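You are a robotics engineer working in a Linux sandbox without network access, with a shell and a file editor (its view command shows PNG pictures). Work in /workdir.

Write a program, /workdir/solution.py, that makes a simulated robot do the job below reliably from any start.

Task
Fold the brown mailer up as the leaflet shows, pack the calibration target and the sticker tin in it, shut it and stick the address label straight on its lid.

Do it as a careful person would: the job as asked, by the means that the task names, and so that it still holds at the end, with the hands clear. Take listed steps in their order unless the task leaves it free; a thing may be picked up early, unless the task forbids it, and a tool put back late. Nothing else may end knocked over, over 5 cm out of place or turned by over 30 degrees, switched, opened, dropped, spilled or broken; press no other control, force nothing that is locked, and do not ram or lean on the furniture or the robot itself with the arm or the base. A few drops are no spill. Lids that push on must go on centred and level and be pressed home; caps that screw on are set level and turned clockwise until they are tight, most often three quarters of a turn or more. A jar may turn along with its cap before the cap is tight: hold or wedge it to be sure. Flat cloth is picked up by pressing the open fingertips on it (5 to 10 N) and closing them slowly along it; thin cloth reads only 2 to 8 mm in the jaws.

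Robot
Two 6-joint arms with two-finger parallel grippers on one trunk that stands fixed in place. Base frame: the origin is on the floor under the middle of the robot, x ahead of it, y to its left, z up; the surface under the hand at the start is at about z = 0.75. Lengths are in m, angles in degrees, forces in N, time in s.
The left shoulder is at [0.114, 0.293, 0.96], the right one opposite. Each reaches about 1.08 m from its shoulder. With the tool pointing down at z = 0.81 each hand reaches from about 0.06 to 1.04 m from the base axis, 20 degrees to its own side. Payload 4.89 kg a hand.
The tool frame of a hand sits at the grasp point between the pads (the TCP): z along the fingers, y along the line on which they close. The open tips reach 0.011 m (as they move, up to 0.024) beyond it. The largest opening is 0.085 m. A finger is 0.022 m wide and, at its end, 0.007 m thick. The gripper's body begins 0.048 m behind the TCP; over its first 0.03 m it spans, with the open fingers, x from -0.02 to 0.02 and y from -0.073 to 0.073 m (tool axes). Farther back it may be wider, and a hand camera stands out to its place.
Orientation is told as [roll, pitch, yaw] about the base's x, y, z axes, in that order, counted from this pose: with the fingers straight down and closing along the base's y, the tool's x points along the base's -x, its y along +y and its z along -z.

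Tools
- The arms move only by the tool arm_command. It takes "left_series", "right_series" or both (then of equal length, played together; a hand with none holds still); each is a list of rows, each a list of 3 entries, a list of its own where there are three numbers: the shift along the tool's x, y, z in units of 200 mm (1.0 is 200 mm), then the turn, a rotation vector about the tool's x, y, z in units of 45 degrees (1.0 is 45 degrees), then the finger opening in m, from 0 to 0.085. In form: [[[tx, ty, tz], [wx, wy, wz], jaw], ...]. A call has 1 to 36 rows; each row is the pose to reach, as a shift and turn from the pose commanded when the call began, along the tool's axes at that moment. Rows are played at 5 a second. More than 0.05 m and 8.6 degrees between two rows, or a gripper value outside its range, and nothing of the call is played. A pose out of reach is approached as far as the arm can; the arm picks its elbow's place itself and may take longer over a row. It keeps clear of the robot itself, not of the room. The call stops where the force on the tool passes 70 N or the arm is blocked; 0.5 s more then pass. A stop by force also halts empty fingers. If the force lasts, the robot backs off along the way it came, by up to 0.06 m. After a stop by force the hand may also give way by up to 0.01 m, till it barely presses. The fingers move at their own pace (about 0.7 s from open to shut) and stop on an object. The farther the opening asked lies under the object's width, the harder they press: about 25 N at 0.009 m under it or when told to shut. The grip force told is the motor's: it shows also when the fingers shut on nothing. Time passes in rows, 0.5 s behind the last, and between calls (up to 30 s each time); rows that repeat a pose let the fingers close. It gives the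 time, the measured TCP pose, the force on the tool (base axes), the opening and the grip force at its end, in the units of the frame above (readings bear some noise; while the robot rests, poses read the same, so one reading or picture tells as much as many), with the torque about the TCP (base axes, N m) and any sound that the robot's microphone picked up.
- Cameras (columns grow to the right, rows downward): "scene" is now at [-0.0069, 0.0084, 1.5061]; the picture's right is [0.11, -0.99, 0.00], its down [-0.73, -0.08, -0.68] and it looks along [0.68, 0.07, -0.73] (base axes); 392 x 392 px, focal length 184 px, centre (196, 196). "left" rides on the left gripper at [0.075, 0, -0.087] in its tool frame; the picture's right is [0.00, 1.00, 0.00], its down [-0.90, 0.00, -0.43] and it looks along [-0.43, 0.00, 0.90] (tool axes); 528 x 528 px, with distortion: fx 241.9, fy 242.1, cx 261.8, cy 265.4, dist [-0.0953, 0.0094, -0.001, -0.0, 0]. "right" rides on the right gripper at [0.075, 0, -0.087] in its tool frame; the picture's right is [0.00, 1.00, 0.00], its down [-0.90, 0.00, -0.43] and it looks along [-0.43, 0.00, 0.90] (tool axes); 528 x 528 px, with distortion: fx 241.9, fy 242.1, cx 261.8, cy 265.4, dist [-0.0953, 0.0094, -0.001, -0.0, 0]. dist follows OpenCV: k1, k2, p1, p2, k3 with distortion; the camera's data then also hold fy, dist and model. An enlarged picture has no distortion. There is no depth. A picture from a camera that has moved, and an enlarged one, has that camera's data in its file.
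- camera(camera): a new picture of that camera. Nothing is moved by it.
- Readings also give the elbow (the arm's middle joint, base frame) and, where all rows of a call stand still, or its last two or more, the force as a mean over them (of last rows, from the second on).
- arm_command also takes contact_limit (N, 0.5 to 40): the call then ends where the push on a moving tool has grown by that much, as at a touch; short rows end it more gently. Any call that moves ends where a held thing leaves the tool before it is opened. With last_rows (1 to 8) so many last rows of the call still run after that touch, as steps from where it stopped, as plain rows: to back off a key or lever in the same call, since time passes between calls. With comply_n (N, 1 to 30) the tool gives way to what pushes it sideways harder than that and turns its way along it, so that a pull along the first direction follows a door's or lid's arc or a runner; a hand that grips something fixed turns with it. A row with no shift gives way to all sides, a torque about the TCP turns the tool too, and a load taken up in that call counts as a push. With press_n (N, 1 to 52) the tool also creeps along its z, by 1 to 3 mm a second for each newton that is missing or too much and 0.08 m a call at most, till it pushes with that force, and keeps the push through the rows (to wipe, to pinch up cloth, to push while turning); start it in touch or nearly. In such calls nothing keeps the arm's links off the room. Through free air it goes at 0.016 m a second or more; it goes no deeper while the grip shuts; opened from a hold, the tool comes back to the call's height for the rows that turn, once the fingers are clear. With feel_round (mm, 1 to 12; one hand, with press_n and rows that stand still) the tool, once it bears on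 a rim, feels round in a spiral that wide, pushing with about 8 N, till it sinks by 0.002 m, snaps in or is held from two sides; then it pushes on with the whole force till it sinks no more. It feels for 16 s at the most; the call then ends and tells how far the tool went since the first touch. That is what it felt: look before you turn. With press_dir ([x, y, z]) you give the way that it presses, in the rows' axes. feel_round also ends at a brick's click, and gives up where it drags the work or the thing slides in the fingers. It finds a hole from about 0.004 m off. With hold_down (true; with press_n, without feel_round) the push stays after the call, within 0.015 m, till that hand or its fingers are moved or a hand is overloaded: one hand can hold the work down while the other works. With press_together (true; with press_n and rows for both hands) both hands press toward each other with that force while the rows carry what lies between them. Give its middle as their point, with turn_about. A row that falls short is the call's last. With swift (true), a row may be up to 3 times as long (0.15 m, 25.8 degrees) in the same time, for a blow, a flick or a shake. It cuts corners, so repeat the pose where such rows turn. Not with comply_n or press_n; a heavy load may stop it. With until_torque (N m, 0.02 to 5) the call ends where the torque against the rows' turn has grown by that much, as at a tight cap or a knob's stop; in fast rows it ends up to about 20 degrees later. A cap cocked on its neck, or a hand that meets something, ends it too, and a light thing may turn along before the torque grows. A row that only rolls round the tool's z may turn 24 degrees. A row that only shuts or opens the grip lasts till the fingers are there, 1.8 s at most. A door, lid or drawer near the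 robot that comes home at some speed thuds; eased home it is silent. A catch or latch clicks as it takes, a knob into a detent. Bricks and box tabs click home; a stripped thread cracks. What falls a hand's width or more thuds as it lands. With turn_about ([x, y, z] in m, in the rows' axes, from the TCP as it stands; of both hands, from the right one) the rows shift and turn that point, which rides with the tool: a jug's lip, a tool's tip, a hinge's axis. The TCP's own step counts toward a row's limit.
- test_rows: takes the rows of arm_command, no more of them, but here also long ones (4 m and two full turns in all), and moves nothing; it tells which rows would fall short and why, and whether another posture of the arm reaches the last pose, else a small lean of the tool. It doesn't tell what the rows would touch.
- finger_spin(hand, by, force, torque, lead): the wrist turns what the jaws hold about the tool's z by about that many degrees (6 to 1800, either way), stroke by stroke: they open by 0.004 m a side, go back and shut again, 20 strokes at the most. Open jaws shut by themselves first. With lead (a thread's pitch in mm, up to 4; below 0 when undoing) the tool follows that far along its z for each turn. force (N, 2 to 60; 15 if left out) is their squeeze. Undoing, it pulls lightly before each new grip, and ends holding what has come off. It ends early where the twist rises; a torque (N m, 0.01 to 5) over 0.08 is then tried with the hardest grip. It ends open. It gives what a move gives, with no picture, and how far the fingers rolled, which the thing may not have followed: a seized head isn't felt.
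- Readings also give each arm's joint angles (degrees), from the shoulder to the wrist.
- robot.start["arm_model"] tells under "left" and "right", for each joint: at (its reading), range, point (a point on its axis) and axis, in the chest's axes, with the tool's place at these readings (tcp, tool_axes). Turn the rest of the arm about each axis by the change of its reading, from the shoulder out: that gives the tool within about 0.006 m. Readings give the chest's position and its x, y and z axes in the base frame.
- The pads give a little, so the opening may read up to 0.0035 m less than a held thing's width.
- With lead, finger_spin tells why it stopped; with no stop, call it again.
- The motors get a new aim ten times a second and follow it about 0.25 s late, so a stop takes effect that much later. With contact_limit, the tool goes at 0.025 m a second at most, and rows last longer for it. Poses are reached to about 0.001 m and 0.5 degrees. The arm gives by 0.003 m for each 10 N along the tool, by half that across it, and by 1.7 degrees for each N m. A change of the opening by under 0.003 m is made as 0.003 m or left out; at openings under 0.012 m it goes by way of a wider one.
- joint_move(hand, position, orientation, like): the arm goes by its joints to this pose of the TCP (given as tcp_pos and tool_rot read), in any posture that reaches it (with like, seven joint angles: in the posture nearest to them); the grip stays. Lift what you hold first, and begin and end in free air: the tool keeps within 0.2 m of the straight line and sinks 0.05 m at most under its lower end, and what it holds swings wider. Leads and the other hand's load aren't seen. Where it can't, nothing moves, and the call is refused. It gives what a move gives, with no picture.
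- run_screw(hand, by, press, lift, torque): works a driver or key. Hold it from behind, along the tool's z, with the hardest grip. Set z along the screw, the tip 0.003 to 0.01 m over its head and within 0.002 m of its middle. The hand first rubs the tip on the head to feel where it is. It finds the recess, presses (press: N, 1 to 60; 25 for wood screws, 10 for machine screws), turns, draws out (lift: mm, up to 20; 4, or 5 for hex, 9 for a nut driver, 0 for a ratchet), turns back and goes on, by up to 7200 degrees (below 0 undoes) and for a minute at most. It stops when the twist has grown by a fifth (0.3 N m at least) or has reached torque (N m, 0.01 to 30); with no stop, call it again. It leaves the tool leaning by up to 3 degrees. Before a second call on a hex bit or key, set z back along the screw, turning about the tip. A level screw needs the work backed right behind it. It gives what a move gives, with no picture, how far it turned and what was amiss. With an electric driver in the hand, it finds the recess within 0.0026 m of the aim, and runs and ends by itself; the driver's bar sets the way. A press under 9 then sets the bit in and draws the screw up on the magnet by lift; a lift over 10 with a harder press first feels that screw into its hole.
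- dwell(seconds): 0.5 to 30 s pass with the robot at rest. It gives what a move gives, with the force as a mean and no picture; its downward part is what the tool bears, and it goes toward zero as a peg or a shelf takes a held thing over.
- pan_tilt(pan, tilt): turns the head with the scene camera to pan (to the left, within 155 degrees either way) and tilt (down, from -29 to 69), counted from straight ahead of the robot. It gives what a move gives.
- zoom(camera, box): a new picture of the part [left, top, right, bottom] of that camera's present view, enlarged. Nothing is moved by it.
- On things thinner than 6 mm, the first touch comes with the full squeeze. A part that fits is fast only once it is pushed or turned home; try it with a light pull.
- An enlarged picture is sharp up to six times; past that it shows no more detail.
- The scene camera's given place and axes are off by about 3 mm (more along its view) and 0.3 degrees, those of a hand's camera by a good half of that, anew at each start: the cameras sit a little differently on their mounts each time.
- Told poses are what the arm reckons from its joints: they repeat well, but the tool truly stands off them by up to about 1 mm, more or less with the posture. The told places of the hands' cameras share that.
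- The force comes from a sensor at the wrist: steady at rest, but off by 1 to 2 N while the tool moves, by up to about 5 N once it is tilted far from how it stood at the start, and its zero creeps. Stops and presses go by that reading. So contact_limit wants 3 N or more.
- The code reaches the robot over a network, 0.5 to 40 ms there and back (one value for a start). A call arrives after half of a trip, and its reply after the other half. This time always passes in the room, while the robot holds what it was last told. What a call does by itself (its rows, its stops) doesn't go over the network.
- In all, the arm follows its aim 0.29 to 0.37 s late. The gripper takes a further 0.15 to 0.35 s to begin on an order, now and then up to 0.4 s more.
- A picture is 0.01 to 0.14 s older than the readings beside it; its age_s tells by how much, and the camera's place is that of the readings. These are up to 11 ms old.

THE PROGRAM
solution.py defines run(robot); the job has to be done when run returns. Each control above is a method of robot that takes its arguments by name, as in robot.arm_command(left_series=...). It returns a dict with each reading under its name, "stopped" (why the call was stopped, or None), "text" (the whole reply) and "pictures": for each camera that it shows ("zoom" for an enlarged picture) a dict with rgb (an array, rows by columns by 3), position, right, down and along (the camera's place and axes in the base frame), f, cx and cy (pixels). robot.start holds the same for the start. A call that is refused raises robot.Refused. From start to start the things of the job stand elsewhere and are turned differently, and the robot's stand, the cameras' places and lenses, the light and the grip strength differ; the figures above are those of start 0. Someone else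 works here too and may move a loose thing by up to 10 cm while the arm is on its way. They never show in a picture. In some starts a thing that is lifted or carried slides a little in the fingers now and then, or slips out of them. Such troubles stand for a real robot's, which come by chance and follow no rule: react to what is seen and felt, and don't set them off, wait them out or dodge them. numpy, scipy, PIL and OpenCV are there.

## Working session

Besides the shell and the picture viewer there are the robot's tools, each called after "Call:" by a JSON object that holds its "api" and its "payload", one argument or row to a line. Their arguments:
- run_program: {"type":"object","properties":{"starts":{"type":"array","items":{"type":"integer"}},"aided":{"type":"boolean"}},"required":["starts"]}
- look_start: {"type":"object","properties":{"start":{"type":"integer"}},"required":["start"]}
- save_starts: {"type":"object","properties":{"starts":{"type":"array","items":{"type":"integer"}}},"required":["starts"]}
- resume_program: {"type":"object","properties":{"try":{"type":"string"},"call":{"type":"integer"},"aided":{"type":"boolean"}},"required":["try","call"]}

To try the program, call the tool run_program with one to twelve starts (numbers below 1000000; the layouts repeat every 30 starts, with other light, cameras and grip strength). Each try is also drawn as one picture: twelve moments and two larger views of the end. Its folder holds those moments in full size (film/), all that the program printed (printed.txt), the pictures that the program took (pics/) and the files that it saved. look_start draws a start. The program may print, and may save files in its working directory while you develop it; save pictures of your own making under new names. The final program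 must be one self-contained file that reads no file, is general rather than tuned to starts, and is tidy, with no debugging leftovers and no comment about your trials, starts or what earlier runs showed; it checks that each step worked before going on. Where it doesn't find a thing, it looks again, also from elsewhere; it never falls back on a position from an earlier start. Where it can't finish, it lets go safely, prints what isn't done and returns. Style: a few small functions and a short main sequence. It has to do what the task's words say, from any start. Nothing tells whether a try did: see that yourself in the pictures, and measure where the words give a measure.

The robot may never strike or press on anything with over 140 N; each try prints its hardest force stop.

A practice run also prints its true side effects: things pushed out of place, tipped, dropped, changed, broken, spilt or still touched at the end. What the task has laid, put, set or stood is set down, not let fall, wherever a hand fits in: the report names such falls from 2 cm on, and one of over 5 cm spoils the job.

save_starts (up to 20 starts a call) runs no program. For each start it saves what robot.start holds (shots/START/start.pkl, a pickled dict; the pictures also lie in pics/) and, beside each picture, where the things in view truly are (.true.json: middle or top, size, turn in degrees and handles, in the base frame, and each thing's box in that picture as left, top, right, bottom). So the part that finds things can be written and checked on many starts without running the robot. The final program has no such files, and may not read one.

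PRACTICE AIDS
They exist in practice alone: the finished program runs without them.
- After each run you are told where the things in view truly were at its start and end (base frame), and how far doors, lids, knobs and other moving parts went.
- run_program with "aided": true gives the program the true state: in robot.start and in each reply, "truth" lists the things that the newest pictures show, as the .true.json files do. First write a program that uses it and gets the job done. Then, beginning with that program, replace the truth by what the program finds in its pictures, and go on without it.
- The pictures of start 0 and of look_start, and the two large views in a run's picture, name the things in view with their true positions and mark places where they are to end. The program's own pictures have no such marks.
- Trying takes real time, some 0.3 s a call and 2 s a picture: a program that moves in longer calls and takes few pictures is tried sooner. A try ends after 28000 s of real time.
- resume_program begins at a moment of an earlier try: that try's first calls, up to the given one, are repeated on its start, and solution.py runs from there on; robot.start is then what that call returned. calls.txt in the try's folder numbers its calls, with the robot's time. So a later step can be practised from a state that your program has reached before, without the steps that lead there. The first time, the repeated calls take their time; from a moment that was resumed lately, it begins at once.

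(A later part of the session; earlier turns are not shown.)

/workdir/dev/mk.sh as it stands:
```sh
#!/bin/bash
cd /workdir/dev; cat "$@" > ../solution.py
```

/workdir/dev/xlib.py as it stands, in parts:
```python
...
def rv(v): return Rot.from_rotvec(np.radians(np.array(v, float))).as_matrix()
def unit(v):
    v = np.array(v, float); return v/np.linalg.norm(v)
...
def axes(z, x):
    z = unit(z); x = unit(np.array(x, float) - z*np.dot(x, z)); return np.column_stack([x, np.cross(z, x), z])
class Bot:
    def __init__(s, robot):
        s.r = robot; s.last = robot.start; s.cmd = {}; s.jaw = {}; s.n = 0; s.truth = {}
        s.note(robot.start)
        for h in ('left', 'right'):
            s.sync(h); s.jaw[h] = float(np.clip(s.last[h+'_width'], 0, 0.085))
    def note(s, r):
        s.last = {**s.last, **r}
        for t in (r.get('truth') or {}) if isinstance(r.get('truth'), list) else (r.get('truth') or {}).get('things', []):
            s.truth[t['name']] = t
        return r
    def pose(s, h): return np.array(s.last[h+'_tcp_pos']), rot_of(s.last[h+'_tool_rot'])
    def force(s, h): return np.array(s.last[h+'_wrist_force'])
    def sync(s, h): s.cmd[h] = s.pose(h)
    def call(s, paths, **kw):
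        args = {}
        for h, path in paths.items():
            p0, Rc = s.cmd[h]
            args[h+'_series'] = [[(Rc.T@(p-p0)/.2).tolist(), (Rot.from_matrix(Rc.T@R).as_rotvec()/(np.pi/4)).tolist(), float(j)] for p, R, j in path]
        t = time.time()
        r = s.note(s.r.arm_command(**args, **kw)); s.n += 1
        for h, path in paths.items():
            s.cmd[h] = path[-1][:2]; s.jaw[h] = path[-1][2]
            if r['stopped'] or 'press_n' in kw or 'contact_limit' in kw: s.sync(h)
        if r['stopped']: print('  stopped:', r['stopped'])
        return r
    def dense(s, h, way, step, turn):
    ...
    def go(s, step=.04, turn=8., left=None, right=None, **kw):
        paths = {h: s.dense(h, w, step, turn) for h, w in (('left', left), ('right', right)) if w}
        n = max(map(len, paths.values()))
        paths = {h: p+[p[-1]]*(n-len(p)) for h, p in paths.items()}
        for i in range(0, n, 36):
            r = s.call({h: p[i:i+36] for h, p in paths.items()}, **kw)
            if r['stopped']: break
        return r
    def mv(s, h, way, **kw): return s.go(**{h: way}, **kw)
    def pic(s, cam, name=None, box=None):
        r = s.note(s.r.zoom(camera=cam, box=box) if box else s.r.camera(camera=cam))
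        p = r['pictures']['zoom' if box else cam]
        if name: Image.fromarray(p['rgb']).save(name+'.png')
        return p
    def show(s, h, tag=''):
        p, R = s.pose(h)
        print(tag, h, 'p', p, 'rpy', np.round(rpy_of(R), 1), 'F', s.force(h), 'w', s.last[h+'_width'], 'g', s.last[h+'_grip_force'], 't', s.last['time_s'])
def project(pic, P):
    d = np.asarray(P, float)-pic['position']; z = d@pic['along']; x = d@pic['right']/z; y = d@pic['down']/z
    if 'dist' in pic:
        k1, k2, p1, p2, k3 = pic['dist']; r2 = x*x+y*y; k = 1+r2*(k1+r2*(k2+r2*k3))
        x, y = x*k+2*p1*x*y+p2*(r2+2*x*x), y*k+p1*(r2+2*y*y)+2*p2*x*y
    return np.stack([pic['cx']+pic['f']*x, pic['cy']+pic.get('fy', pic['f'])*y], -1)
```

View /tmp/a.png

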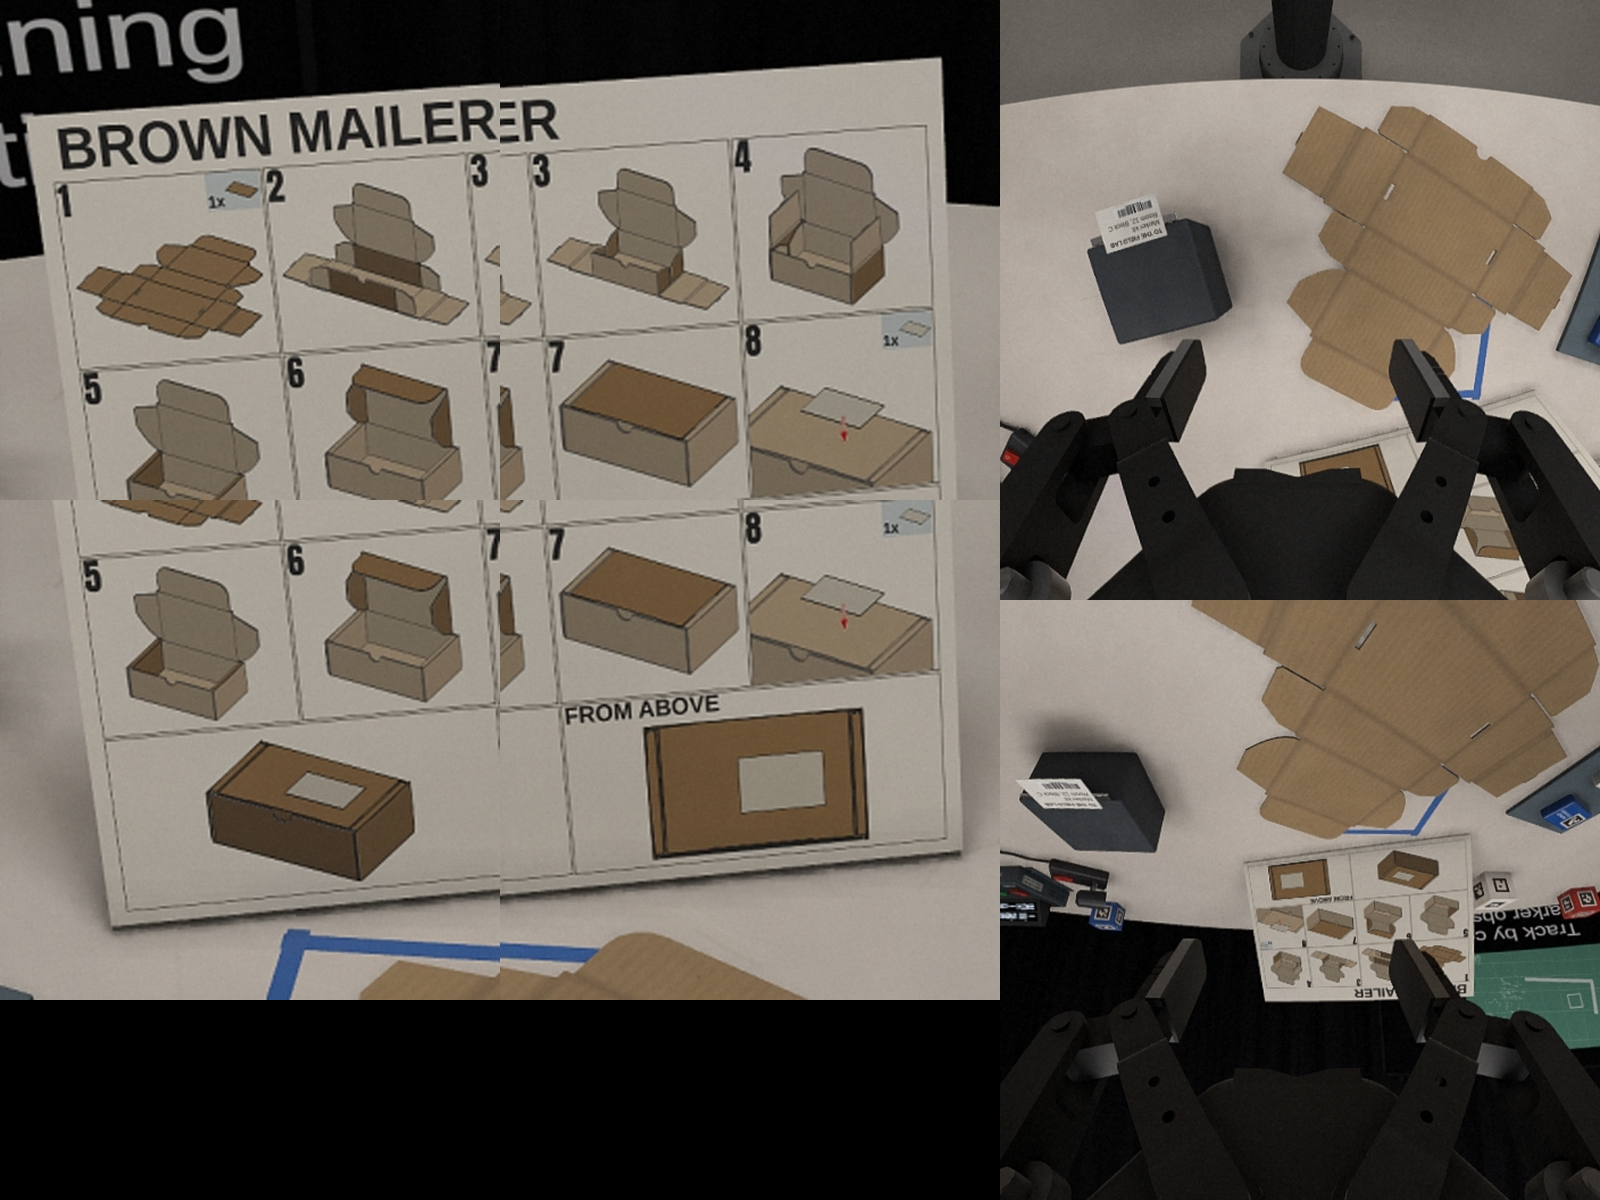

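```bash
cd /workdir/dev; cat > off.py <<'E'
from xlib import *
import json,glob
def load(path):
    d=json.load(open(path.replace('.png','.json')))
    for k in ('position','right','down','along','dist'):
        if k in d: d[k]=np.array(d[k])
    d['rgb']=np.array(Image.open(path).convert('RGB')); return d
def ortho(pic,c,yaw,z,u0,u1,v0,v1,res):
    U,V=np.meshgrid(np.arange(u0,u1,res),np.arange(v1,v0,-res))
    R=rv([0,0,yaw]); P=np.stack([U,V,0*U],-1)@R.T+[c[0],c[1],z]
    px=project(pic,P).astype(np.float32)-.5
    return cv2.remap(pic['rgb'],px[...,0],px[...,1],cv2.INTER_CUBIC)
def truth(s):
    d={}
    for f in glob.glob(f'/workdir/shots/{s}/pics/*.true.json'):
        for t in json.load(open(f))['things']: d[t['name']]=t
    return d
E
python3 - <<'E'
from off import *
p=load('/workdir/runs/005_start0/pics/007_right.png')
im=ortho(p,[.668,.1727],-119.3,.753,-.23,.23,-.13,.28,.0003).copy()
for u in range(-220,221,20):
    x=int((u/1000+.23)/.0003); cv2.line(im,(x,0),(x,12),(0,0,255),1); cv2.putText(im,str(u),(x-15,26),0,.45,(0,0,255),1)
    for v in range(-120,281,20):
        y=int((.28-v/1000)/.0003); cv2.circle(im,(x,y),1,(0,0,255),-1)
for v in range(-120,281,20):
    y=int((.28-v/1000)/.0003); cv2.putText(im,str(v),(2,y+4),0,.45,(0,0,255),1)
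Image.fromarray(im).save('/tmp/a.png')
E
```

```text
(no output)
```

View /tmp/a.png

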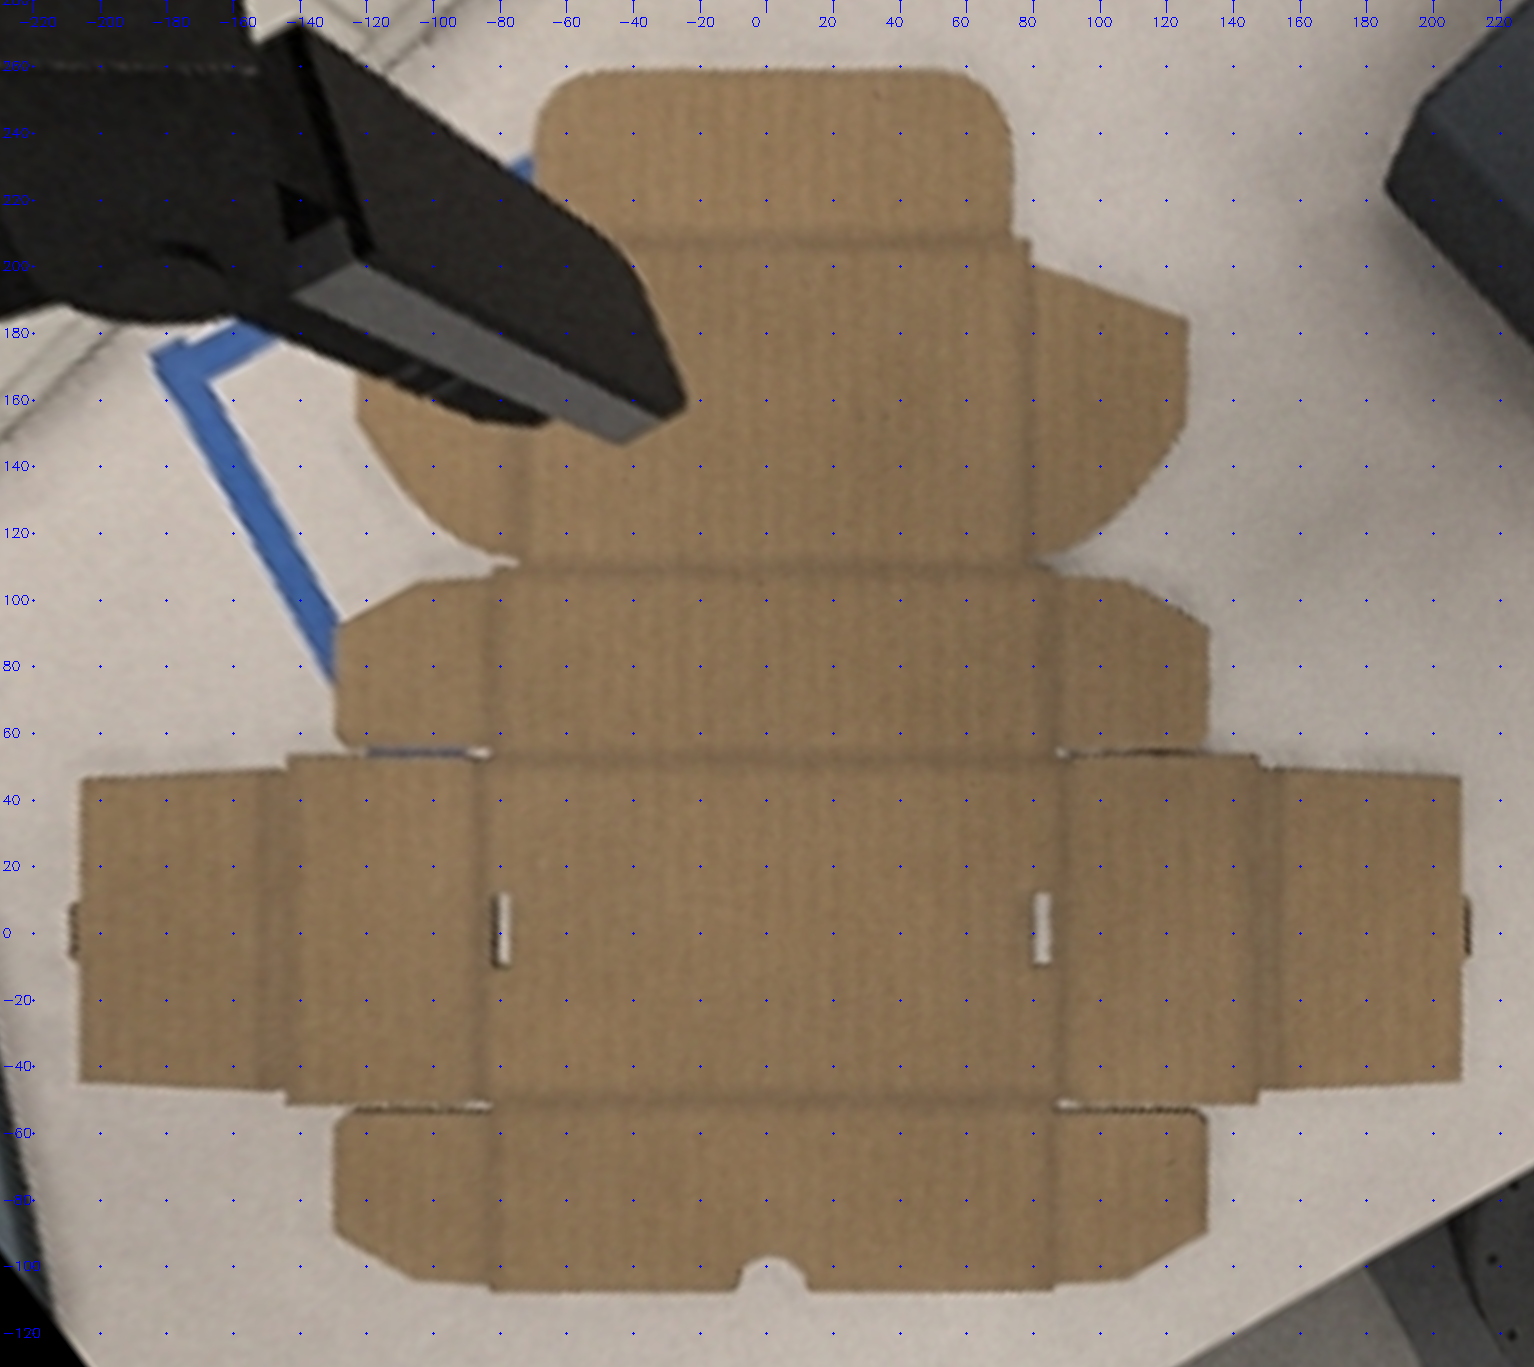

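```bash
cd /workdir/dev; python3 - <<'E'
s=open('xlib.py').read()
s=s.replace("""        if r['stopped']: print('  stopped:', r['stopped'])
""","""        extra = [l for l in r['text'].split('\\n') if not l.startswith(('time_s','left_','right_','chest','head pan','left joints allow','right joints allow'))]
        for h in paths:
            p, R = s.pose(h); e = np.degrees(Rot.from_matrix(R.T@s.cmd[h][1]).magnitude())
            if np.linalg.norm(p-s.cmd[h][0]) > .008 or e > 3: log('  OFF', h, p-s.cmd[h][0], e); s.sync(h)
        if extra: log('  [%d]'%s.n, ' | '.join(extra)[:400])
""")
s=s.replace("print(tag, h,","log(tag, h,")
s=s.replace("class Bot:","""def log(*a):
    with open('log.txt','a') as f: print(*a, file=f)
class Bot:""")
s=s.replace("def project(","""    def angles(s, tag='', cam=None):
        if cam: s.pic(cam)
        T = s.last.get('truth'); T = T if isinstance(T, list) else T['things']
        o = {t['name'].replace('brown mailer ',''): t['now'] for t in T if 'now' in t and abs(t['now']) > .5}
        m = [(t['centre'], t['yaw'], t['tilt']) for t in T if t['name'] == 'brown mailer']
        log(tag, o, m)
def project(""")
open('xlib.py','w').write(s)
E
cat > e2.py <<'E'
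def run(robot):
    b = Bot(robot)
    m = b.truth['brown mailer']; c = np.array(m['centre']); c[2]=.75; Rm = rv([0,0,m['yaw']])
    U,V,W = Rm.T
    def P(u,v,w): return c+Rm@np.array([u,v,w])/1000
    def tip(p,R,j=0.): return (p-R[:,2]*.024, R, j)
    sc = robot.start['pictures']['scene']
    # silhouettes
    q = np.array([.45,-.12,1.0]); d = unit(q-sc['position'])
    for name,R in (('x',axes(np.cross(d,[0,1,0])*-1 if np.cross(d,[0,1,0])[2]>0 else np.cross(d,[0,1,0]), -d)),):
        for j in (0.,.03,.085):
            b.mv('right',[(q,R,j),(q,R,j),(q,R,j),(q,R,j),(q,R,j)]); b.show('right')
            px = project(sc,q-R[:,2]*.04); b.pic('scene',f'sil_{name}{int(j*1000)}',[float(px[0]-33),float(px[1]-33),float(px[0]+33),float(px[1]+33)])
        R2 = R@rv([0,0,90])
        b.mv('right',[(q,R2,0.)]); b.show('right'); px = project(sc,q-R[:,2]*.06)
        b.pic('scene','sil_y',[float(px[0]-40),float(px[1]-40),float(px[0]+40),float(px[1]+40)])
    # holder
    Rh = axes(-W*np.cos(.5)+U*np.sin(.5), -U)
    Rw = axes(-W, U)
    b.go(left=[tip(P(-45,10,150),Rh),tip(P(-45,10,20),Rh)], right=[tip(P(40,-122,150),Rw),tip(P(40,-122,12),Rw)])
    b.show('left'); b.show('right')
    b.mv('left',[tip(P(-45,10,0),Rh)],step=.003,contact_limit=4); b.show('left','touch')
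    p,R = b.cmd['left']; b.mv('left',[(p-W*.003,R)]); b.show('left','press')
    b.mv('right',[tip(P(40,-122,-5),Rw)],step=.002,contact_limit=3); b.show('right','table')
    p,R = b.cmd['right']; p=p+W*.0006
    b.mv('right',[(p,R)]); b.show('right')
    b.mv('right',[(p+V*.015,R)],step=.001,contact_limit=3); b.show('right','edge')
    p,R = b.cmd['right']
    b.pic('scene','s0',[150,140,250,240]); b.angles('start')
    for a in (0,3,6,10,15,20,30,40,50,60):
        t=np.radians(a); r=.0573
        b.mv('right',[(p+V*(.001+r*(1-np.cos(t)))+W*r*np.sin(t),R)],step=.003); b.show('right',a); b.angles(a)
    b.pic('scene','s1',[150,140,250,240]); b.angles('end')
    p,R = b.cmd['right']; b.mv('right',[(p-V*.04,R)],step=.01); b.angles('released','scene')
    robot.dwell(seconds=5); b.angles('later','scene')
E
./mk.sh xlib.py e2.py; cat > last.sh <<'E'
#!/bin/bash
cd /workdir; d=$(ls -d runs/* | tail -1); echo $d; cut -c1-${1:-260} $d/log.txt
E
chmod +x last.sh
cat > mont.py <<'E'
import sys,glob
from PIL import Image, ImageDraw
def mont(files,size=500,cols=3,out='/tmp/a.png'):
    rows=(len(files)+cols-1)//cols
    W=Image.new('RGB',(size*cols,size*rows))
    for i,f in enumerate(files):
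        im=Image.open(f).convert('RGB').resize((size,size),Image.LANCZOS); ImageDraw.Draw(im).text((3,3),f.split('/')[-1],fill=(255,255,0))
        W.paste(im,(size*(i%cols),size*(i//cols)))
    W.save(out)
if __name__=='__main__':
    d=sorted(glob.glob('/workdir/runs/*'))[-1]
    a=sys.argv[1:]
    if a[0].startswith('@'): d=glob.glob('/workdir/runs/'+a[0][1:]+'*')[0]; a=a[1:]
    size,cols=int(a[0]),int(a[1])
    fs=[f for n in a[2:] for f in sorted(glob.glob(d+'/'+n+'.png'))]
    mont(fs,size,cols)
E
```

```text
(no output)
```

Call:
{"api": "run_program", "payload": {
  "starts": [6],
  "aided": true
}}

```text
start 6: the program ran to its end; ended at 45 s after 30 calls; force stops 0; side effects: pk mailer is still touched; picture: runs/006_start6/film.png
truly, at the start (base frame, m): brown mailer middle [0.564, -0.032, 0.751], turned -101.0 degrees; calibration target middle [0.579, 0.355, 0.766], turned -75.0 degrees; brown mailer inside top [0.568, -0.032, 0.753], turned -101.0 degrees; sticker tin middle [0.664, 0.37, 0.766], turned -87.0 degrees; address label middle [0.617, -0.351, 0.825], turned -106.0 degrees; kitting board middle [0.617, 0.362, 0.754], turned -80.0 degrees; brown mailer right outer wall middle [0.542, -0.147, 0.751], turned to -0.0 degrees (shut 90.0, open 0.0); brown mailer right wall top middle [0.537, -0.179, 0.751], turned to -0.0 degrees (shut 90.0, open 0.0); brown mailer left inner wall middle [0.597, 0.147, 0.751], turned to -0.0 degrees (shut 90.0, open 0.0); brown mailer right front ear middle [0.467, -0.123, 0.751], turned to -0.0 degrees (shut 90.0, open 0.0); brown mailer right back ear middle [0.622, -0.152, 0.751], turned to 0.0 degrees (shut 90.0, open 0.0); brown mailer right inner wall middle [0.531, -0.21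, 0.751], turned to -0.0 degrees (shut 90.0, open 0.0); brown mailer left wall top middle [0.591, 0.116, 0.751], turned to -0.0 degrees (shut 90.0, open 0.0); brown mailer front wall middle [0.485, -0.017, 0.751], turned to 0.0 degrees (shut 90.0, open 0.0); brown mailer back wall middle [0.643, -0.046, 0.751], turned to -0.0 degrees (shut 90.0, open 0.0); brown mailer right lid wing middle [0.703, -0.157, 0.751], turned to 0.0 degrees (shut 90.0, open 0.0)
truly, at the end (base frame, m): brown mailer middle [0.573, -0.033, 0.751], turned -99.0 degrees; calibration target middle [0.579, 0.355, 0.766], turned -75.0 degrees; brown mailer inside top [0.577, -0.033, 0.753], turned -99.0 degrees; sticker tin middle [0.664, 0.37, 0.766], turned -87.0 degrees; brown mailer left outer wall middle [0.59, 0.084, 0.752], turned to 0.0 degrees (shut 90.0, open 0.0); brown mailer front wall middle [0.493, -0.021, 0.751], turned to 0.0 degrees (shut 90.0, open 0.0); brown mailer left back ear middle [0.667, 0.062, 0.752], turned to 0.0 degrees (shut 90.0, open 0.0); brown mailer left wall top middle [0.595, 0.116, 0.752], turned to -0.0 degrees (shut 90.0, open 0.0); brown mailer back wall middle [0.652, -0.045, 0.751], turned to 0.0 degrees (shut 90.0, open 0.0); brown mailer left front ear middle [0.51, 0.085, 0.752], turned to 0.0 degrees (shut 90.0, open 0.0); brown mailer right front ear middle [0.478, -0.127, 0.752], turned to 0.0 degrees (shut 90.0, open 0.0); brown mailer left inner wall middle [0.599, 0.147, 0.752], turned to -0.0 degrees (shut 90.0, open 0.0); brown mailer left lid wing middle [0.745, 0.041, 0.752], turned to 0.0 degrees (shut 90.0, open 0.0); brown mailer lid middle [0.73, -0.056, 0.751], turned to -0.0 degrees (shut 90.0, open 0.0); brown mailer right outer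 wall middle [0.555, -0.149, 0.751], turned to -0.0 degrees (shut 90.0, open 0.0); brown mailer right back ear middle [0.635, -0.151, 0.751], turned to 0.0 degrees (shut 90.0, open 0.0)
truly, parts that move: brown mailer right outer wall turns from 90 (shut) to 0 (open) degrees: -0 at the start, -0 to -0 on the way, -0 at the end; brown mailer right wall top turns from 90 (shut) to 0 (open) degrees: -0 at the start, -0 to -0 on the way, -0 at the end; brown mailer left inner wall turns from 90 (shut) to 0 (open) degrees: -0 at the start, -0 to -0 on the way, -0 at the end; brown mailer right front ear turns from 90 (shut) to 0 (open) degrees: -0 at the start, -0 to -0 on the way, 0 at the end; brown mailer right back ear turns from 90 (shut) to 0 (open) degrees: 0 at the start, 0 to 0 on the way, 0 at the end; brown mailer right inner wall turns from 90 (shut) to 0 (open) degrees: -0 at the start, -0 to -0 on the way, -0 at the end; brown mailer left wall top turns from 90 (shut) to 0 (open) degrees: -0 at the start, -0 to -0 on the way, -0 at the end; brown mailer front wall turns from 90 (shut) to 0 (open) degrees: 0 at the start, 0 to 0 on the way, 0 at the end
```

```bash
cd /workdir/dev; ./last.sh; python3 mont.py 520 3 'sil*' 's?'
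```

```text
runs/006_start6
 right p [ 0.45   -0.12    1.0005] rpy [-11.2  46.4 -15.2] F [-0.4  0.6 -0.9] w 0.0 g 18.9 t 2.9
 right p [ 0.45   -0.12    1.0005] rpy [-11.2  46.4 -15.2] F [-0.4  0.4 -0.8] w 0.0301 g 0.1 t 5.2
 right p [ 0.45   -0.12    1.0005] rpy [-11.2  46.4 -15.2] F [-0.4  0.5 -0.8] w 0.0851 g 0.1 t 7.6
 right p [ 0.45   -0.1201  1.0001] rpy [-47.1  -7.6 -97. ] F [-0.4  0.  -1.4] w 0.0 g 19.7 t 10.8
 left p [0.585  0.0218 0.7907] rpy [   0.1  -28.5 -100.9] F [-0.3 -0.9  0.7] w 0.0 g 20.4 t 17.0
 right p [ 0.4362 -0.0477  0.786 ] rpy [-0.1  0.  79.1] F [-0.3 -0.3  0. ] w 0.0 g 20.0 t 17.0
  [6] stopped in row 6 (left hand): the force on the tool changed by as much as was asked; the commanded pose now lies on the row's line, as far along as the tool got
touch left p [0.5848 0.0219 0.7795] rpy [   0.1  -28.5 -100.9] F [-0.1 -1.3  2.1] w 0.0 g 14.8 t 18.8
press left p [0.5848 0.0219 0.7792] rpy [   0.1  -28.6 -100.9] F [-1.9 -0.9  8.3] w 0.0 g 14.9 t 19.6
  [8] stopped in row 9 (right hand): the force on the tool changed by as much as was asked; the commanded pose now lies on the row's line, as far along as the tool got
table right p [ 0.4359 -0.0474  0.7737] rpy [-0.2  0.  79. ] F [-0.6  0.2  1.2] w 0.0 g 19.4 t 21.9
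 right p [ 0.4359 -0.0474  0.7737] rpy [-0.2  0.  79. ] F [-0.5  0.1  0.6] w 0.0 g 18.9 t 22.8
edge right p [ 0.4507 -0.0503  0.7743] rpy [-0.2  0.  79. ] F [-1.   0.6  0.4] w 0.0 g 18.6 t 26.4
start {} [([0.571, -0.032, 0.751], -99.0, 0)]
0 right p [ 0.452  -0.051   0.7745] rpy [-0.2  0.  79. ] F [-0.6  0.1 -0.2] w 0.0 g 19.9 t 27.4
0 {} [([0.573, -0.033, 0.751], -99.0, 0)]
3 right p [ 0.4524 -0.0512  0.7772] rpy [-0.2  0.  79. ] F [-0.7  0.4  0.1] w 0.0 g 19.0 t 28.2
3 {} [([0.573, -0.033, 0.751], -99.0, 0)]
6 right p [ 0.4522 -0.0512  0.7803] rpy [-0.2  0.  79. ] F [-0.3  0.4  0.1] w 0.0 g 18.9 t 29.0
6 {} [([0.573, -0.033, 0.751], -99.0, 0)]
10 right p [ 0.4533 -0.0511  0.7845] rpy [-0.2  0.  79. ] F [-0.2 -0.5 -0.2] w 0.0 g 19.5 t 30.1
10 {} [([0.573, -0.033, 0.751], -99.0, 0)]
15 right p [ 0.4544 -0.0514  0.7886] rpy [-0.2  0.  79. ] F [-0.1  0.4 -0.4] w 0.0 g 19.8 t 31.1
15 {} [([0.573, -0.033, 0.751], -99.0, 0)]
20 right p [ 0.4552 -0.0511  0.7938] rpy [-0.2  0.  79. ] F [-0.3  0.   0. ] w 0.0 g 19.1 t 32.1
20 {} [([0.573, -0.033, 0.751], -99.0, 0)]
30 right p [ 0.4598 -0.0523  0.8024] rpy [-0.2  0.  79. ] F [-0.4  0.  -0.3] w 0.0 g 19.3 t 33.6
30 {} [([0.573, -0.033, 0.751], -99.0, 0)]
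40 right p [ 0.4656 -0.053   0.8108] rpy [-0.2  0.  79. ] F [-0.6  0.2  0.1] w 0.0 g 19.2 t 35.0
40 {} [([0.573, -0.033, 0.751], -99.0, 0)]
50 right p [ 0.4714 -0.0545  0.8184] rpy [-0.2  0.  79. ] F [-0.8  0.5  0.1] w 0.0 g 19.2 t 36.5
50 {} [([0.573, -0.033, 0.751], -99.0, 0)]
60 right p [ 0.4799 -0.0565  0.8233] rpy [-0.1  0.  79. ] F [-0.5 -0.4  0.1] w 0.0 g 19.3 t 37.9
60 {} [([0.573, -0.033, 0.751], -99.0, 0)]
end {} [([0.573, -0.033, 0.751], -99.0, 0)]
released {} [([0.573, -0.033, 0.751], -99.0, 0)]
later {} [([0.573, -0.033, 0.751], -99.0, 0)]
```

View /tmp/a.png

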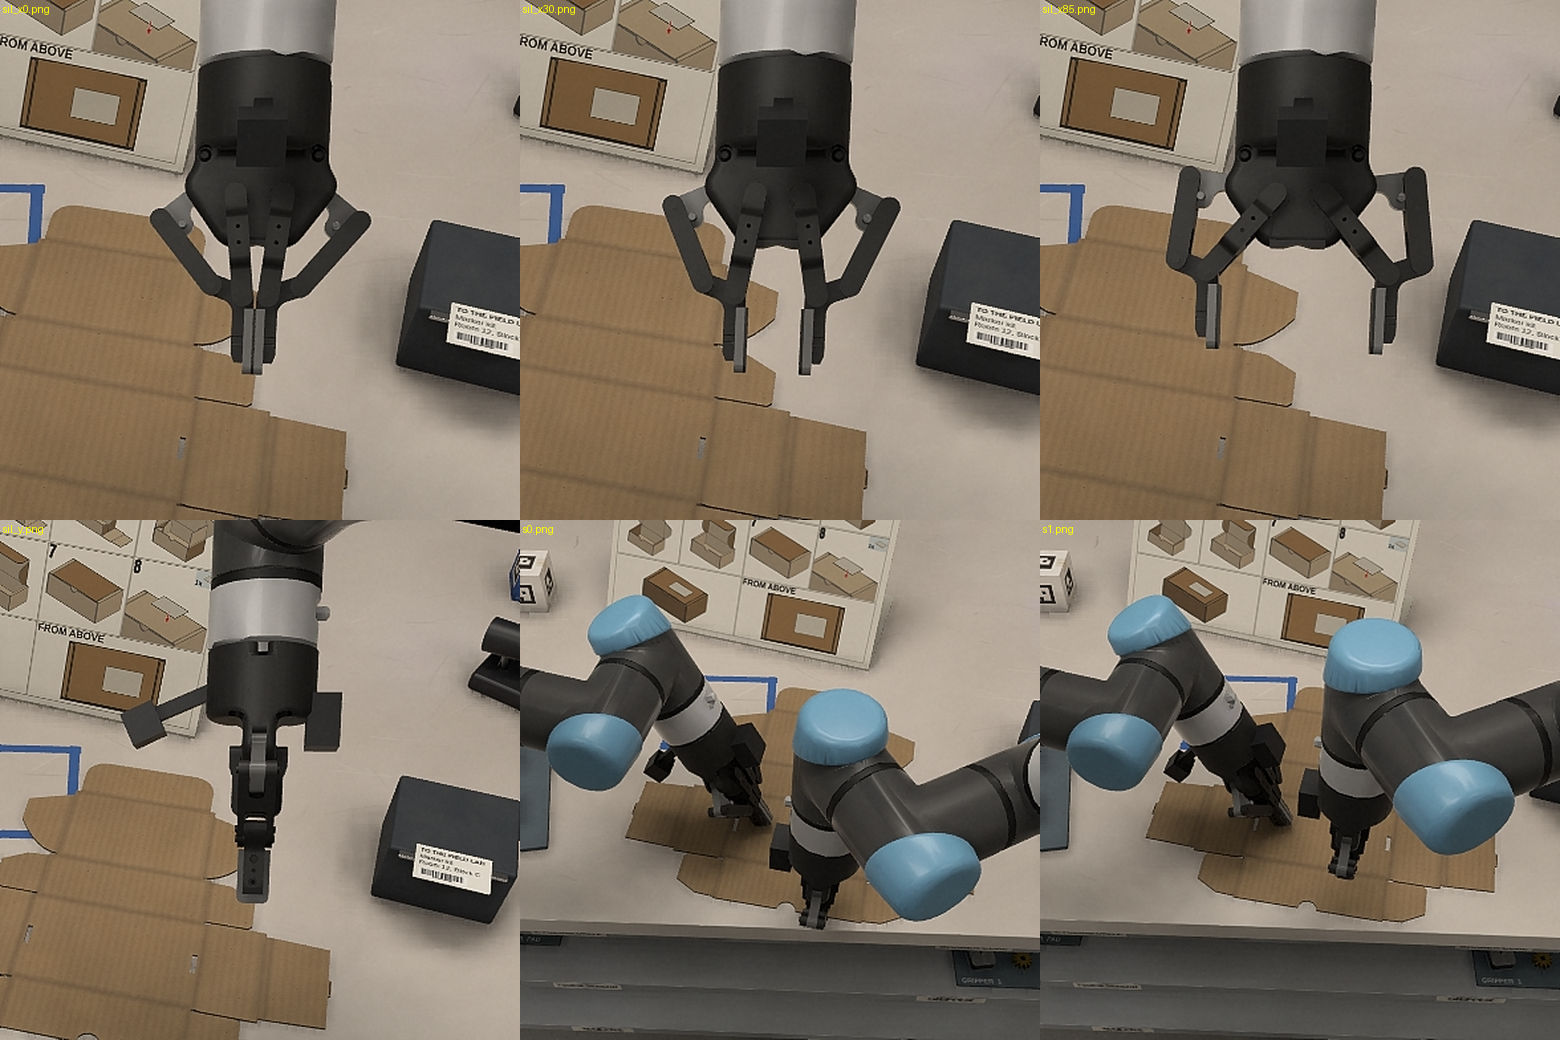

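```bash
cd /workdir/dev; cat > e3.py <<'E'
def run(robot):
    b = Bot(robot)
    m = b.truth['brown mailer']; c = np.array(m['centre']); c[2]=.75; Rm = rv([0,0,m['yaw']])
    U,V,W = Rm.T
    def P(u,v,w): return c+Rm@np.array([u,v,w])/1000
    def tip(p,R,j=0.): return (p-R[:,2]*.024, R, j)
    def st(tag):
        log(tag,'L',np.round(Rm.T@(b.pose('left')[0]+b.pose('left')[1][:,2]*.024-c)*1000,1),np.round(Rm.T@b.force('left'),1),'R',np.round(Rm.T@(b.pose('right')[0]+b.pose('right')[1][:,2]*.024-c)*1000,1),np.round(Rm.T@b.force('right'),1)); b.angles('      ')
    Rh = axes(-W*np.cos(.4)+U*np.sin(.4), -U)
    Rw = axes(-W, U)
    b.go(left=[tip(P(-25,25,150),Rh,.06),tip(P(-25,15,10),Rh,.06)], right=[tip(P(35,-120,150),Rw),tip(P(35,-120,8),Rw)])
    b.pic('scene')
    b.mv('left',[tip(P(-25,15,-5),Rh,.06)],step=.003,contact_limit=4); st('touch')
    b.mv('left',[(None,None)]*8,press_n=25,hold_down=True,press_dir=(Rh.T@-W).tolist()); st('hold')
    b.mv('right',[tip(P(35,-120,-5),Rw)],step=.002,contact_limit=3); st('table')
    p,R = b.cmd['right']; p=p+W*.0006
    b.mv('right',[(p,R)]); st('up')
    b.mv('right',[(p+V*.012,R)],step=.001,contact_limit=4); st('edge')
    p,R = b.cmd['right']
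    for a in (0,3,6,10,15,20,30,40,50,60):
        t=np.radians(a); r=.0573
        b.mv('right',[(p+V*(.001+r*(1-np.cos(t)))+W*r*np.sin(t),R)],step=.003); st(a)
    b.pic('scene','s1',[150,140,250,240]); b.angles('end')
    p,R = b.cmd['right']; b.mv('right',[(p-V*.04,R)],step=.01); b.angles('released','scene')
    b.note(robot.dwell(seconds=5)); st('later')
E
./mk.sh xlib.py e3.py
```

```text
(no output)
```

Call:
{"api": "run_program", "payload": {
  "starts": [6],
  "aided": true
}}

```text
start 6: the program ran to its end; ended at 32 s after 21 calls; force stops 0; side effects: pk mailer is still touched; pk mailer back is still touched; picture: runs/007_start6/film.png
truly, at the start (base frame, m): brown mailer middle [0.564, -0.032, 0.751], turned -101.0 degrees; calibration target middle [0.579, 0.355, 0.766], turned -75.0 degrees; brown mailer inside top [0.568, -0.032, 0.753], turned -101.0 degrees; sticker tin middle [0.664, 0.37, 0.766], turned -87.0 degrees; address label middle [0.617, -0.351, 0.825], turned -106.0 degrees; kitting board middle [0.617, 0.362, 0.754], turned -80.0 degrees; brown mailer right outer wall middle [0.542, -0.147, 0.751], turned to -0.0 degrees (shut 90.0, open 0.0); brown mailer right wall top middle [0.537, -0.179, 0.751], turned to -0.0 degrees (shut 90.0, open 0.0); brown mailer left inner wall middle [0.597, 0.147, 0.751], turned to -0.0 degrees (shut 90.0, open 0.0); brown mailer right front ear middle [0.467, -0.123, 0.751], turned to -0.0 degrees (shut 90.0, open 0.0); brown mailer right back ear middle [0.622, -0.152, 0.751], turned to 0.0 degrees (shut 90.0, open 0.0); brown mailer right inner wall middle [0.531, -0.21, 0.751], turned to -0.0 degrees (shut 90.0, open 0.0); brown mailer left wall top middle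 [0.591, 0.116, 0.751], turned to -0.0 degrees (shut 90.0, open 0.0); brown mailer front wall middle [0.485, -0.017, 0.751], turned to 0.0 degrees (shut 90.0, open 0.0); brown mailer back wall middle [0.643, -0.046, 0.751], turned to -0.0 degrees (shut 90.0, open 0.0); brown mailer right lid wing middle [0.703, -0.157, 0.751], turned to 0.0 degrees (shut 90.0, open 0.0)
truly, at the end (base frame, m): brown mailer middle [0.564, -0.031, 0.751], turned -101.0 degrees; calibration target middle [0.579, 0.355, 0.766], turned -75.0 degrees; brown mailer inside top [0.568, -0.032, 0.753], turned -101.0 degrees; sticker tin middle [0.664, 0.37, 0.766], turned -87.0 degrees; brown mailer back wall middle [0.643, -0.046, 0.751], turned to 0.0 degrees (shut 90.0, open 0.0); brown mailer left outer wall middle [0.586, 0.084, 0.751], turned to 0.0 degrees (shut 90.0, open 0.0); brown mailer front wall middle [0.485, -0.017, 0.752], turned to 0.6 degrees (shut 90.0, open 0.0); brown mailer left back ear middle [0.661, 0.06, 0.751], turned to 0.0 degrees (shut 90.0, open 0.0); brown mailer right front ear middle [0.467, -0.123, 0.752], turned to -0.0 degrees (shut 90.0, open 0.0); brown mailer left wall top middle [0.591, 0.116, 0.752], turned to -0.0 degrees (shut 90.0, open 0.0); brown mailer left front ear middle [0.506, 0.089, 0.752], turned to 0.0 degrees (shut 90.0, open 0.0); brown mailer lid middle [0.721, -0.061, 0.752], turned to -0.0 degrees (shut 90.0, open 0.0); brown mailer left inner wall middle [0.597, 0.147, 0.752], turned to -0.0 degrees (shut 90.0, open 0.0); brown mailer right outer wall middle [0.543, -0.147, 0.751], turned to 0.0 degrees (shut 90.0, open 0.0); brown mailer right back ear middle [0.622, -0.152, 0.752], turned to 0.0 degrees (shut 90.0, open 0.0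); brown mailer left lid wing middle [0.739, 0.036, 0.751], turned to 0.0 degrees (shut 90.0, open 0.0)
truly, parts that move: brown mailer right outer wall turns from 90 (shut) to 0 (open) degrees: -0 at the start, -0 to -0 on the way, 0 at the end; brown mailer right wall top turns from 90 (shut) to 0 (open) degrees: -0 at the start, -0 to -0 on the way, -0 at the end; brown mailer left inner wall turns from 90 (shut) to 0 (open) degrees: -0 at the start, -0 to -0 on the way, -0 at the end; brown mailer right front ear turns from 90 (shut) to 0 (open) degrees: -0 at the start, -0 to -0 on the way, -0 at the end; brown mailer right back ear turns from 90 (shut) to 0 (open) degrees: 0 at the start, 0 to 0 on the way, 0 at the end; brown mailer right inner wall turns from 90 (shut) to 0 (open) degrees: -0 at the start, -0 to -0 on the way, -0 at the end; brown mailer left wall top turns from 90 (shut) to 0 (open) degrees: -0 at the start, -0 to -0 on the way, -0 at the end; brown mailer front wall turns from 90 (shut) to 0 (open) degrees: 0 at the start, 0 to 5.2 on the way, 0.6 at the end
```

```bash
cd /workdir/dev; ./last.sh
```

```text
runs/007_start6
  [2] stopped in row 5 (left hand): the force on the tool changed by as much as was asked; the commanded pose now lies on the row's line, as far along as the tool got
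touch L [-25.6  15.6   2.6] [ 0.9 -0.3  1.5] R [  34.4 -120.3    8.4] [ 1.  -0.2  0.2]
       {} [([0.564, -0.032, 0.752], -101.0, 0)]
hold L [-25.2  16.5   1.5] [ 3.3 -2.  24.4] R [  34.5 -120.6    8.6] [ 0.8 -0.1  0. ]
       {} [([0.564, -0.032, 0.751], -101.0, 0)]
  [4] stopped in row 7 (right hand): the force on the tool changed by as much as was asked; the commanded pose now lies on the row's line, as far along as the tool got
table L [-25.2  16.5   1.5] [ 3.2 -2.  24.9] R [  34.5 -121.5   -0.3] [-0.2 -0.   0.3]
       {} [([0.564, -0.032, 0.751], -101.0, 0)]
up L [-25.2  16.5   1.5] [ 3.2 -1.9 24.6] R [  34.6 -120.7   -0.2] [0.1 0.2 0.1]
       {} [([0.564, -0.032, 0.751], -101.0, 0)]
  [6] stopped in row 9 (right hand): the force on the tool changed by as much as was asked; the commanded pose now lies on the row's line, as far along as the tool got
edge L [-25.2  16.5   1.5] [ 2.9 -1.9 24.4] R [  34.7 -115.7    0.4] [ 0.1 -1.4  0.1]
       {} [([0.564, -0.032, 0.751], -101.0, 0)]
0 L [-25.2  16.5   1.5] [ 3.4 -1.5 24.7] R [  34.7 -115.3    0.5] [ 1.3 -4.3  0.7]
       {} [([0.564, -0.032, 0.751], -101.0, 0)]
3 L [-25.2  16.5   1.5] [ 3.1 -1.8 24.6] R [  34.6 -115.     2.7] [ 0.4 -3.3 -1. ]
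       {'front wall': 2.4} [([0.564, -0.032, 0.751], -101.0, 0)]
6 L [-25.3  16.5   1.5] [ 3.  -2.  24.8] R [  34.6 -115.1    5.4] [-0.2 -3.2 -1.5]
       {'front wall': 5.2} [([0.564, -0.032, 0.751], -101.0, 0)]
10 L [-25.3  16.5   1.5] [ 3.2 -1.9 24.5] R [  34.5 -113.3   10.6] [-0.  -0.3 -0.1]
       {'front wall': 0.6} [([0.564, -0.032, 0.751], -101.0, 0)]
15 L [-25.3  16.5   1.5] [ 2.9 -1.7 24.3] R [  34.1 -112.8   15.2] [-0.2 -0.1  0.1]
       {'front wall': 0.6} [([0.564, -0.032, 0.751], -101.0, 0)]
20 L [-25.3  16.5   1.5] [ 3.1 -1.6 24.4] R [  34.6 -110.8   19.7] [-0.2 -0.4  0.1]
       {'front wall': 0.6} [([0.564, -0.032, 0.751], -101.0, 0)]
30 L [-25.3  16.5   1.5] [ 3.  -1.7 24. ] R [  35.  -106.6   29.3] [-0.2 -0.  -0.3]
       {'front wall': 0.6} [([0.564, -0.032, 0.751], -101.0, 0)]
40 L [-25.3  16.5   1.5] [ 3.  -2.2 24.7] R [  34.4 -100.9   37.3] [ 0.2 -0.2  0.1]
       {'front wall': 0.6} [([0.564, -0.032, 0.751], -101.0, 0)]
50 L [-25.3  16.6   1.5] [ 3.1 -2.2 24.7] R [ 34.3 -93.9  44.3] [ 0.5 -0.4  0.1]
       {'front wall': 0.6} [([0.564, -0.032, 0.751], -101.0, 0)]
60 L [-25.3  16.6   1.5] [ 3.3 -1.8 24.6] R [ 34.7 -85.2  50.2] [-0.2 -0.4  0.1]
       {'front wall': 0.6} [([0.564, -0.031, 0.751], -101.0, 0)]
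end {'front wall': 0.6} [([0.564, -0.031, 0.751], -101.0, 0)]
released {'front wall': 0.6} [([0.564, -0.031, 0.751], -101.0, 0)]
later L [-25.4  16.6   1.5] [ 2.9 -1.6 24.3] R [  34.8 -125.5   50.4] [ 0.2 -0.8 -0.1]
       {'front wall': 0.6} [([0.564, -0.031, 0.751], -101.0, 0)]
```

```bash
cd /workdir/dev; cat > common.py <<'E'
class Ctx:
    def __init__(s, robot, c=None, yaw=None):
        s.b = b = Bot(robot)
        if c is None: m = b.truth['brown mailer']; c = m['centre']; yaw = m['yaw']
        s.set(c, yaw)
    def set(s, c, yaw):
        s.c = np.array([c[0], c[1], .75]); s.Rm = rv([0,0,yaw]); s.U, s.V, s.W = s.Rm.T
    def P(s,u,v,w): return s.c+s.Rm@np.array([u,v,w])/1000
    def loc(s,h):
        p,R = s.b.pose(h); return s.Rm.T@(p+R[:,2]*.024-s.c)*1000
    def st(s, tag, hs=('left','right')):
        b = s.b
        T = b.last.get('truth'); T = T if isinstance(T, list) else T['things']
        o = {t['name'].replace('brown mailer ',''): t['now'] for t in T if 'now' in t and abs(t['now']) > .9}
        m = [(np.round(s.Rm.T@(t['centre']-s.c)*1000).tolist(), t['yaw'], t['tilt']) for t in T if t['name'] == 'brown mailer']
        log(tag, *[f"{h[0]} {np.round(s.loc(h),1)} F{np.round(s.Rm.T@b.force(h),1)}" for h in hs], o, m)
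def tip(p,R,j=0.): return (p-R[:,2]*.024, R, j)
E
cat > e4.py <<'E'
def run(robot):
    x = Ctx(robot); b = x.b; P = x.P; U,V,W = x.Rm.T; st = x.st
    Rh = axes(-W*np.cos(.5)+U*np.sin(.5), -U)
    Rw = axes(-W, U)
    b.go(left=[tip(P(-25,25,150),Rh,.05),tip(P(-25,15,10),Rh,.05)], right=[tip(P(35,-120,150),Rw),tip(P(35,-120,8),Rw)])
    b.pic('scene')
    b.mv('left',[tip(P(-25,15,-5),Rh,.05)],step=.003,contact_limit=4); st('touch')
    b.mv('left',[(None,None)]*8,press_n=30,hold_down=True,press_dir=(Rh.T@-W).tolist()); st('hold')
    b.mv('right',[tip(P(35,-120,-5),Rw)],step=.002,contact_limit=3); st('table')
    p,R = b.cmd['right']; p=p+W*.0006
    b.mv('right',[(p,R)]); st('up')
    b.mv('right',[(p+V*.012,R)],step=.001,contact_limit=4); st('edge')
    p,R = b.cmd['right']; h=('right',)
    for a in (0,2,4,6,9,12,15,20,25,30,35,40,45):
        t=np.radians(a); r=.0573-.003
        b.mv('right',[(p+V*(.0573-r*np.cos(t))+W*(r*np.sin(t)+(.001 if a else 0)),R)],step=.002); st(a,h)
    p,R = b.cmd['right']; b.mv('right',[(p-V*.03,R)],step=.01); st('released',h)
    b.note(robot.dwell(seconds=5)); st('later',h)
    b.mv('right',[tip(P(35,-125,6),Rw)],step=.01)
    for v,w in ((-105,6),(-95,15),(-85,25),(-75,35),(-65,45),(-60,45),(-90,45),(-55,45),(-50,45),(-45,45),(-90,45),(-40,45),(-35,43),(-90,45)):
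        b.mv('right',[tip(P(35,v,w),Rw)],step=.005); st((v,w),h)
    b.note(robot.dwell(seconds=5)); st('later',h)
    b.note(robot.dwell(seconds=30)); st('later',h)
    b.note(robot.dwell(seconds=30)); st('later')
E
./mk.sh xlib.py common.py e4.py
```

```text
(no output)
```

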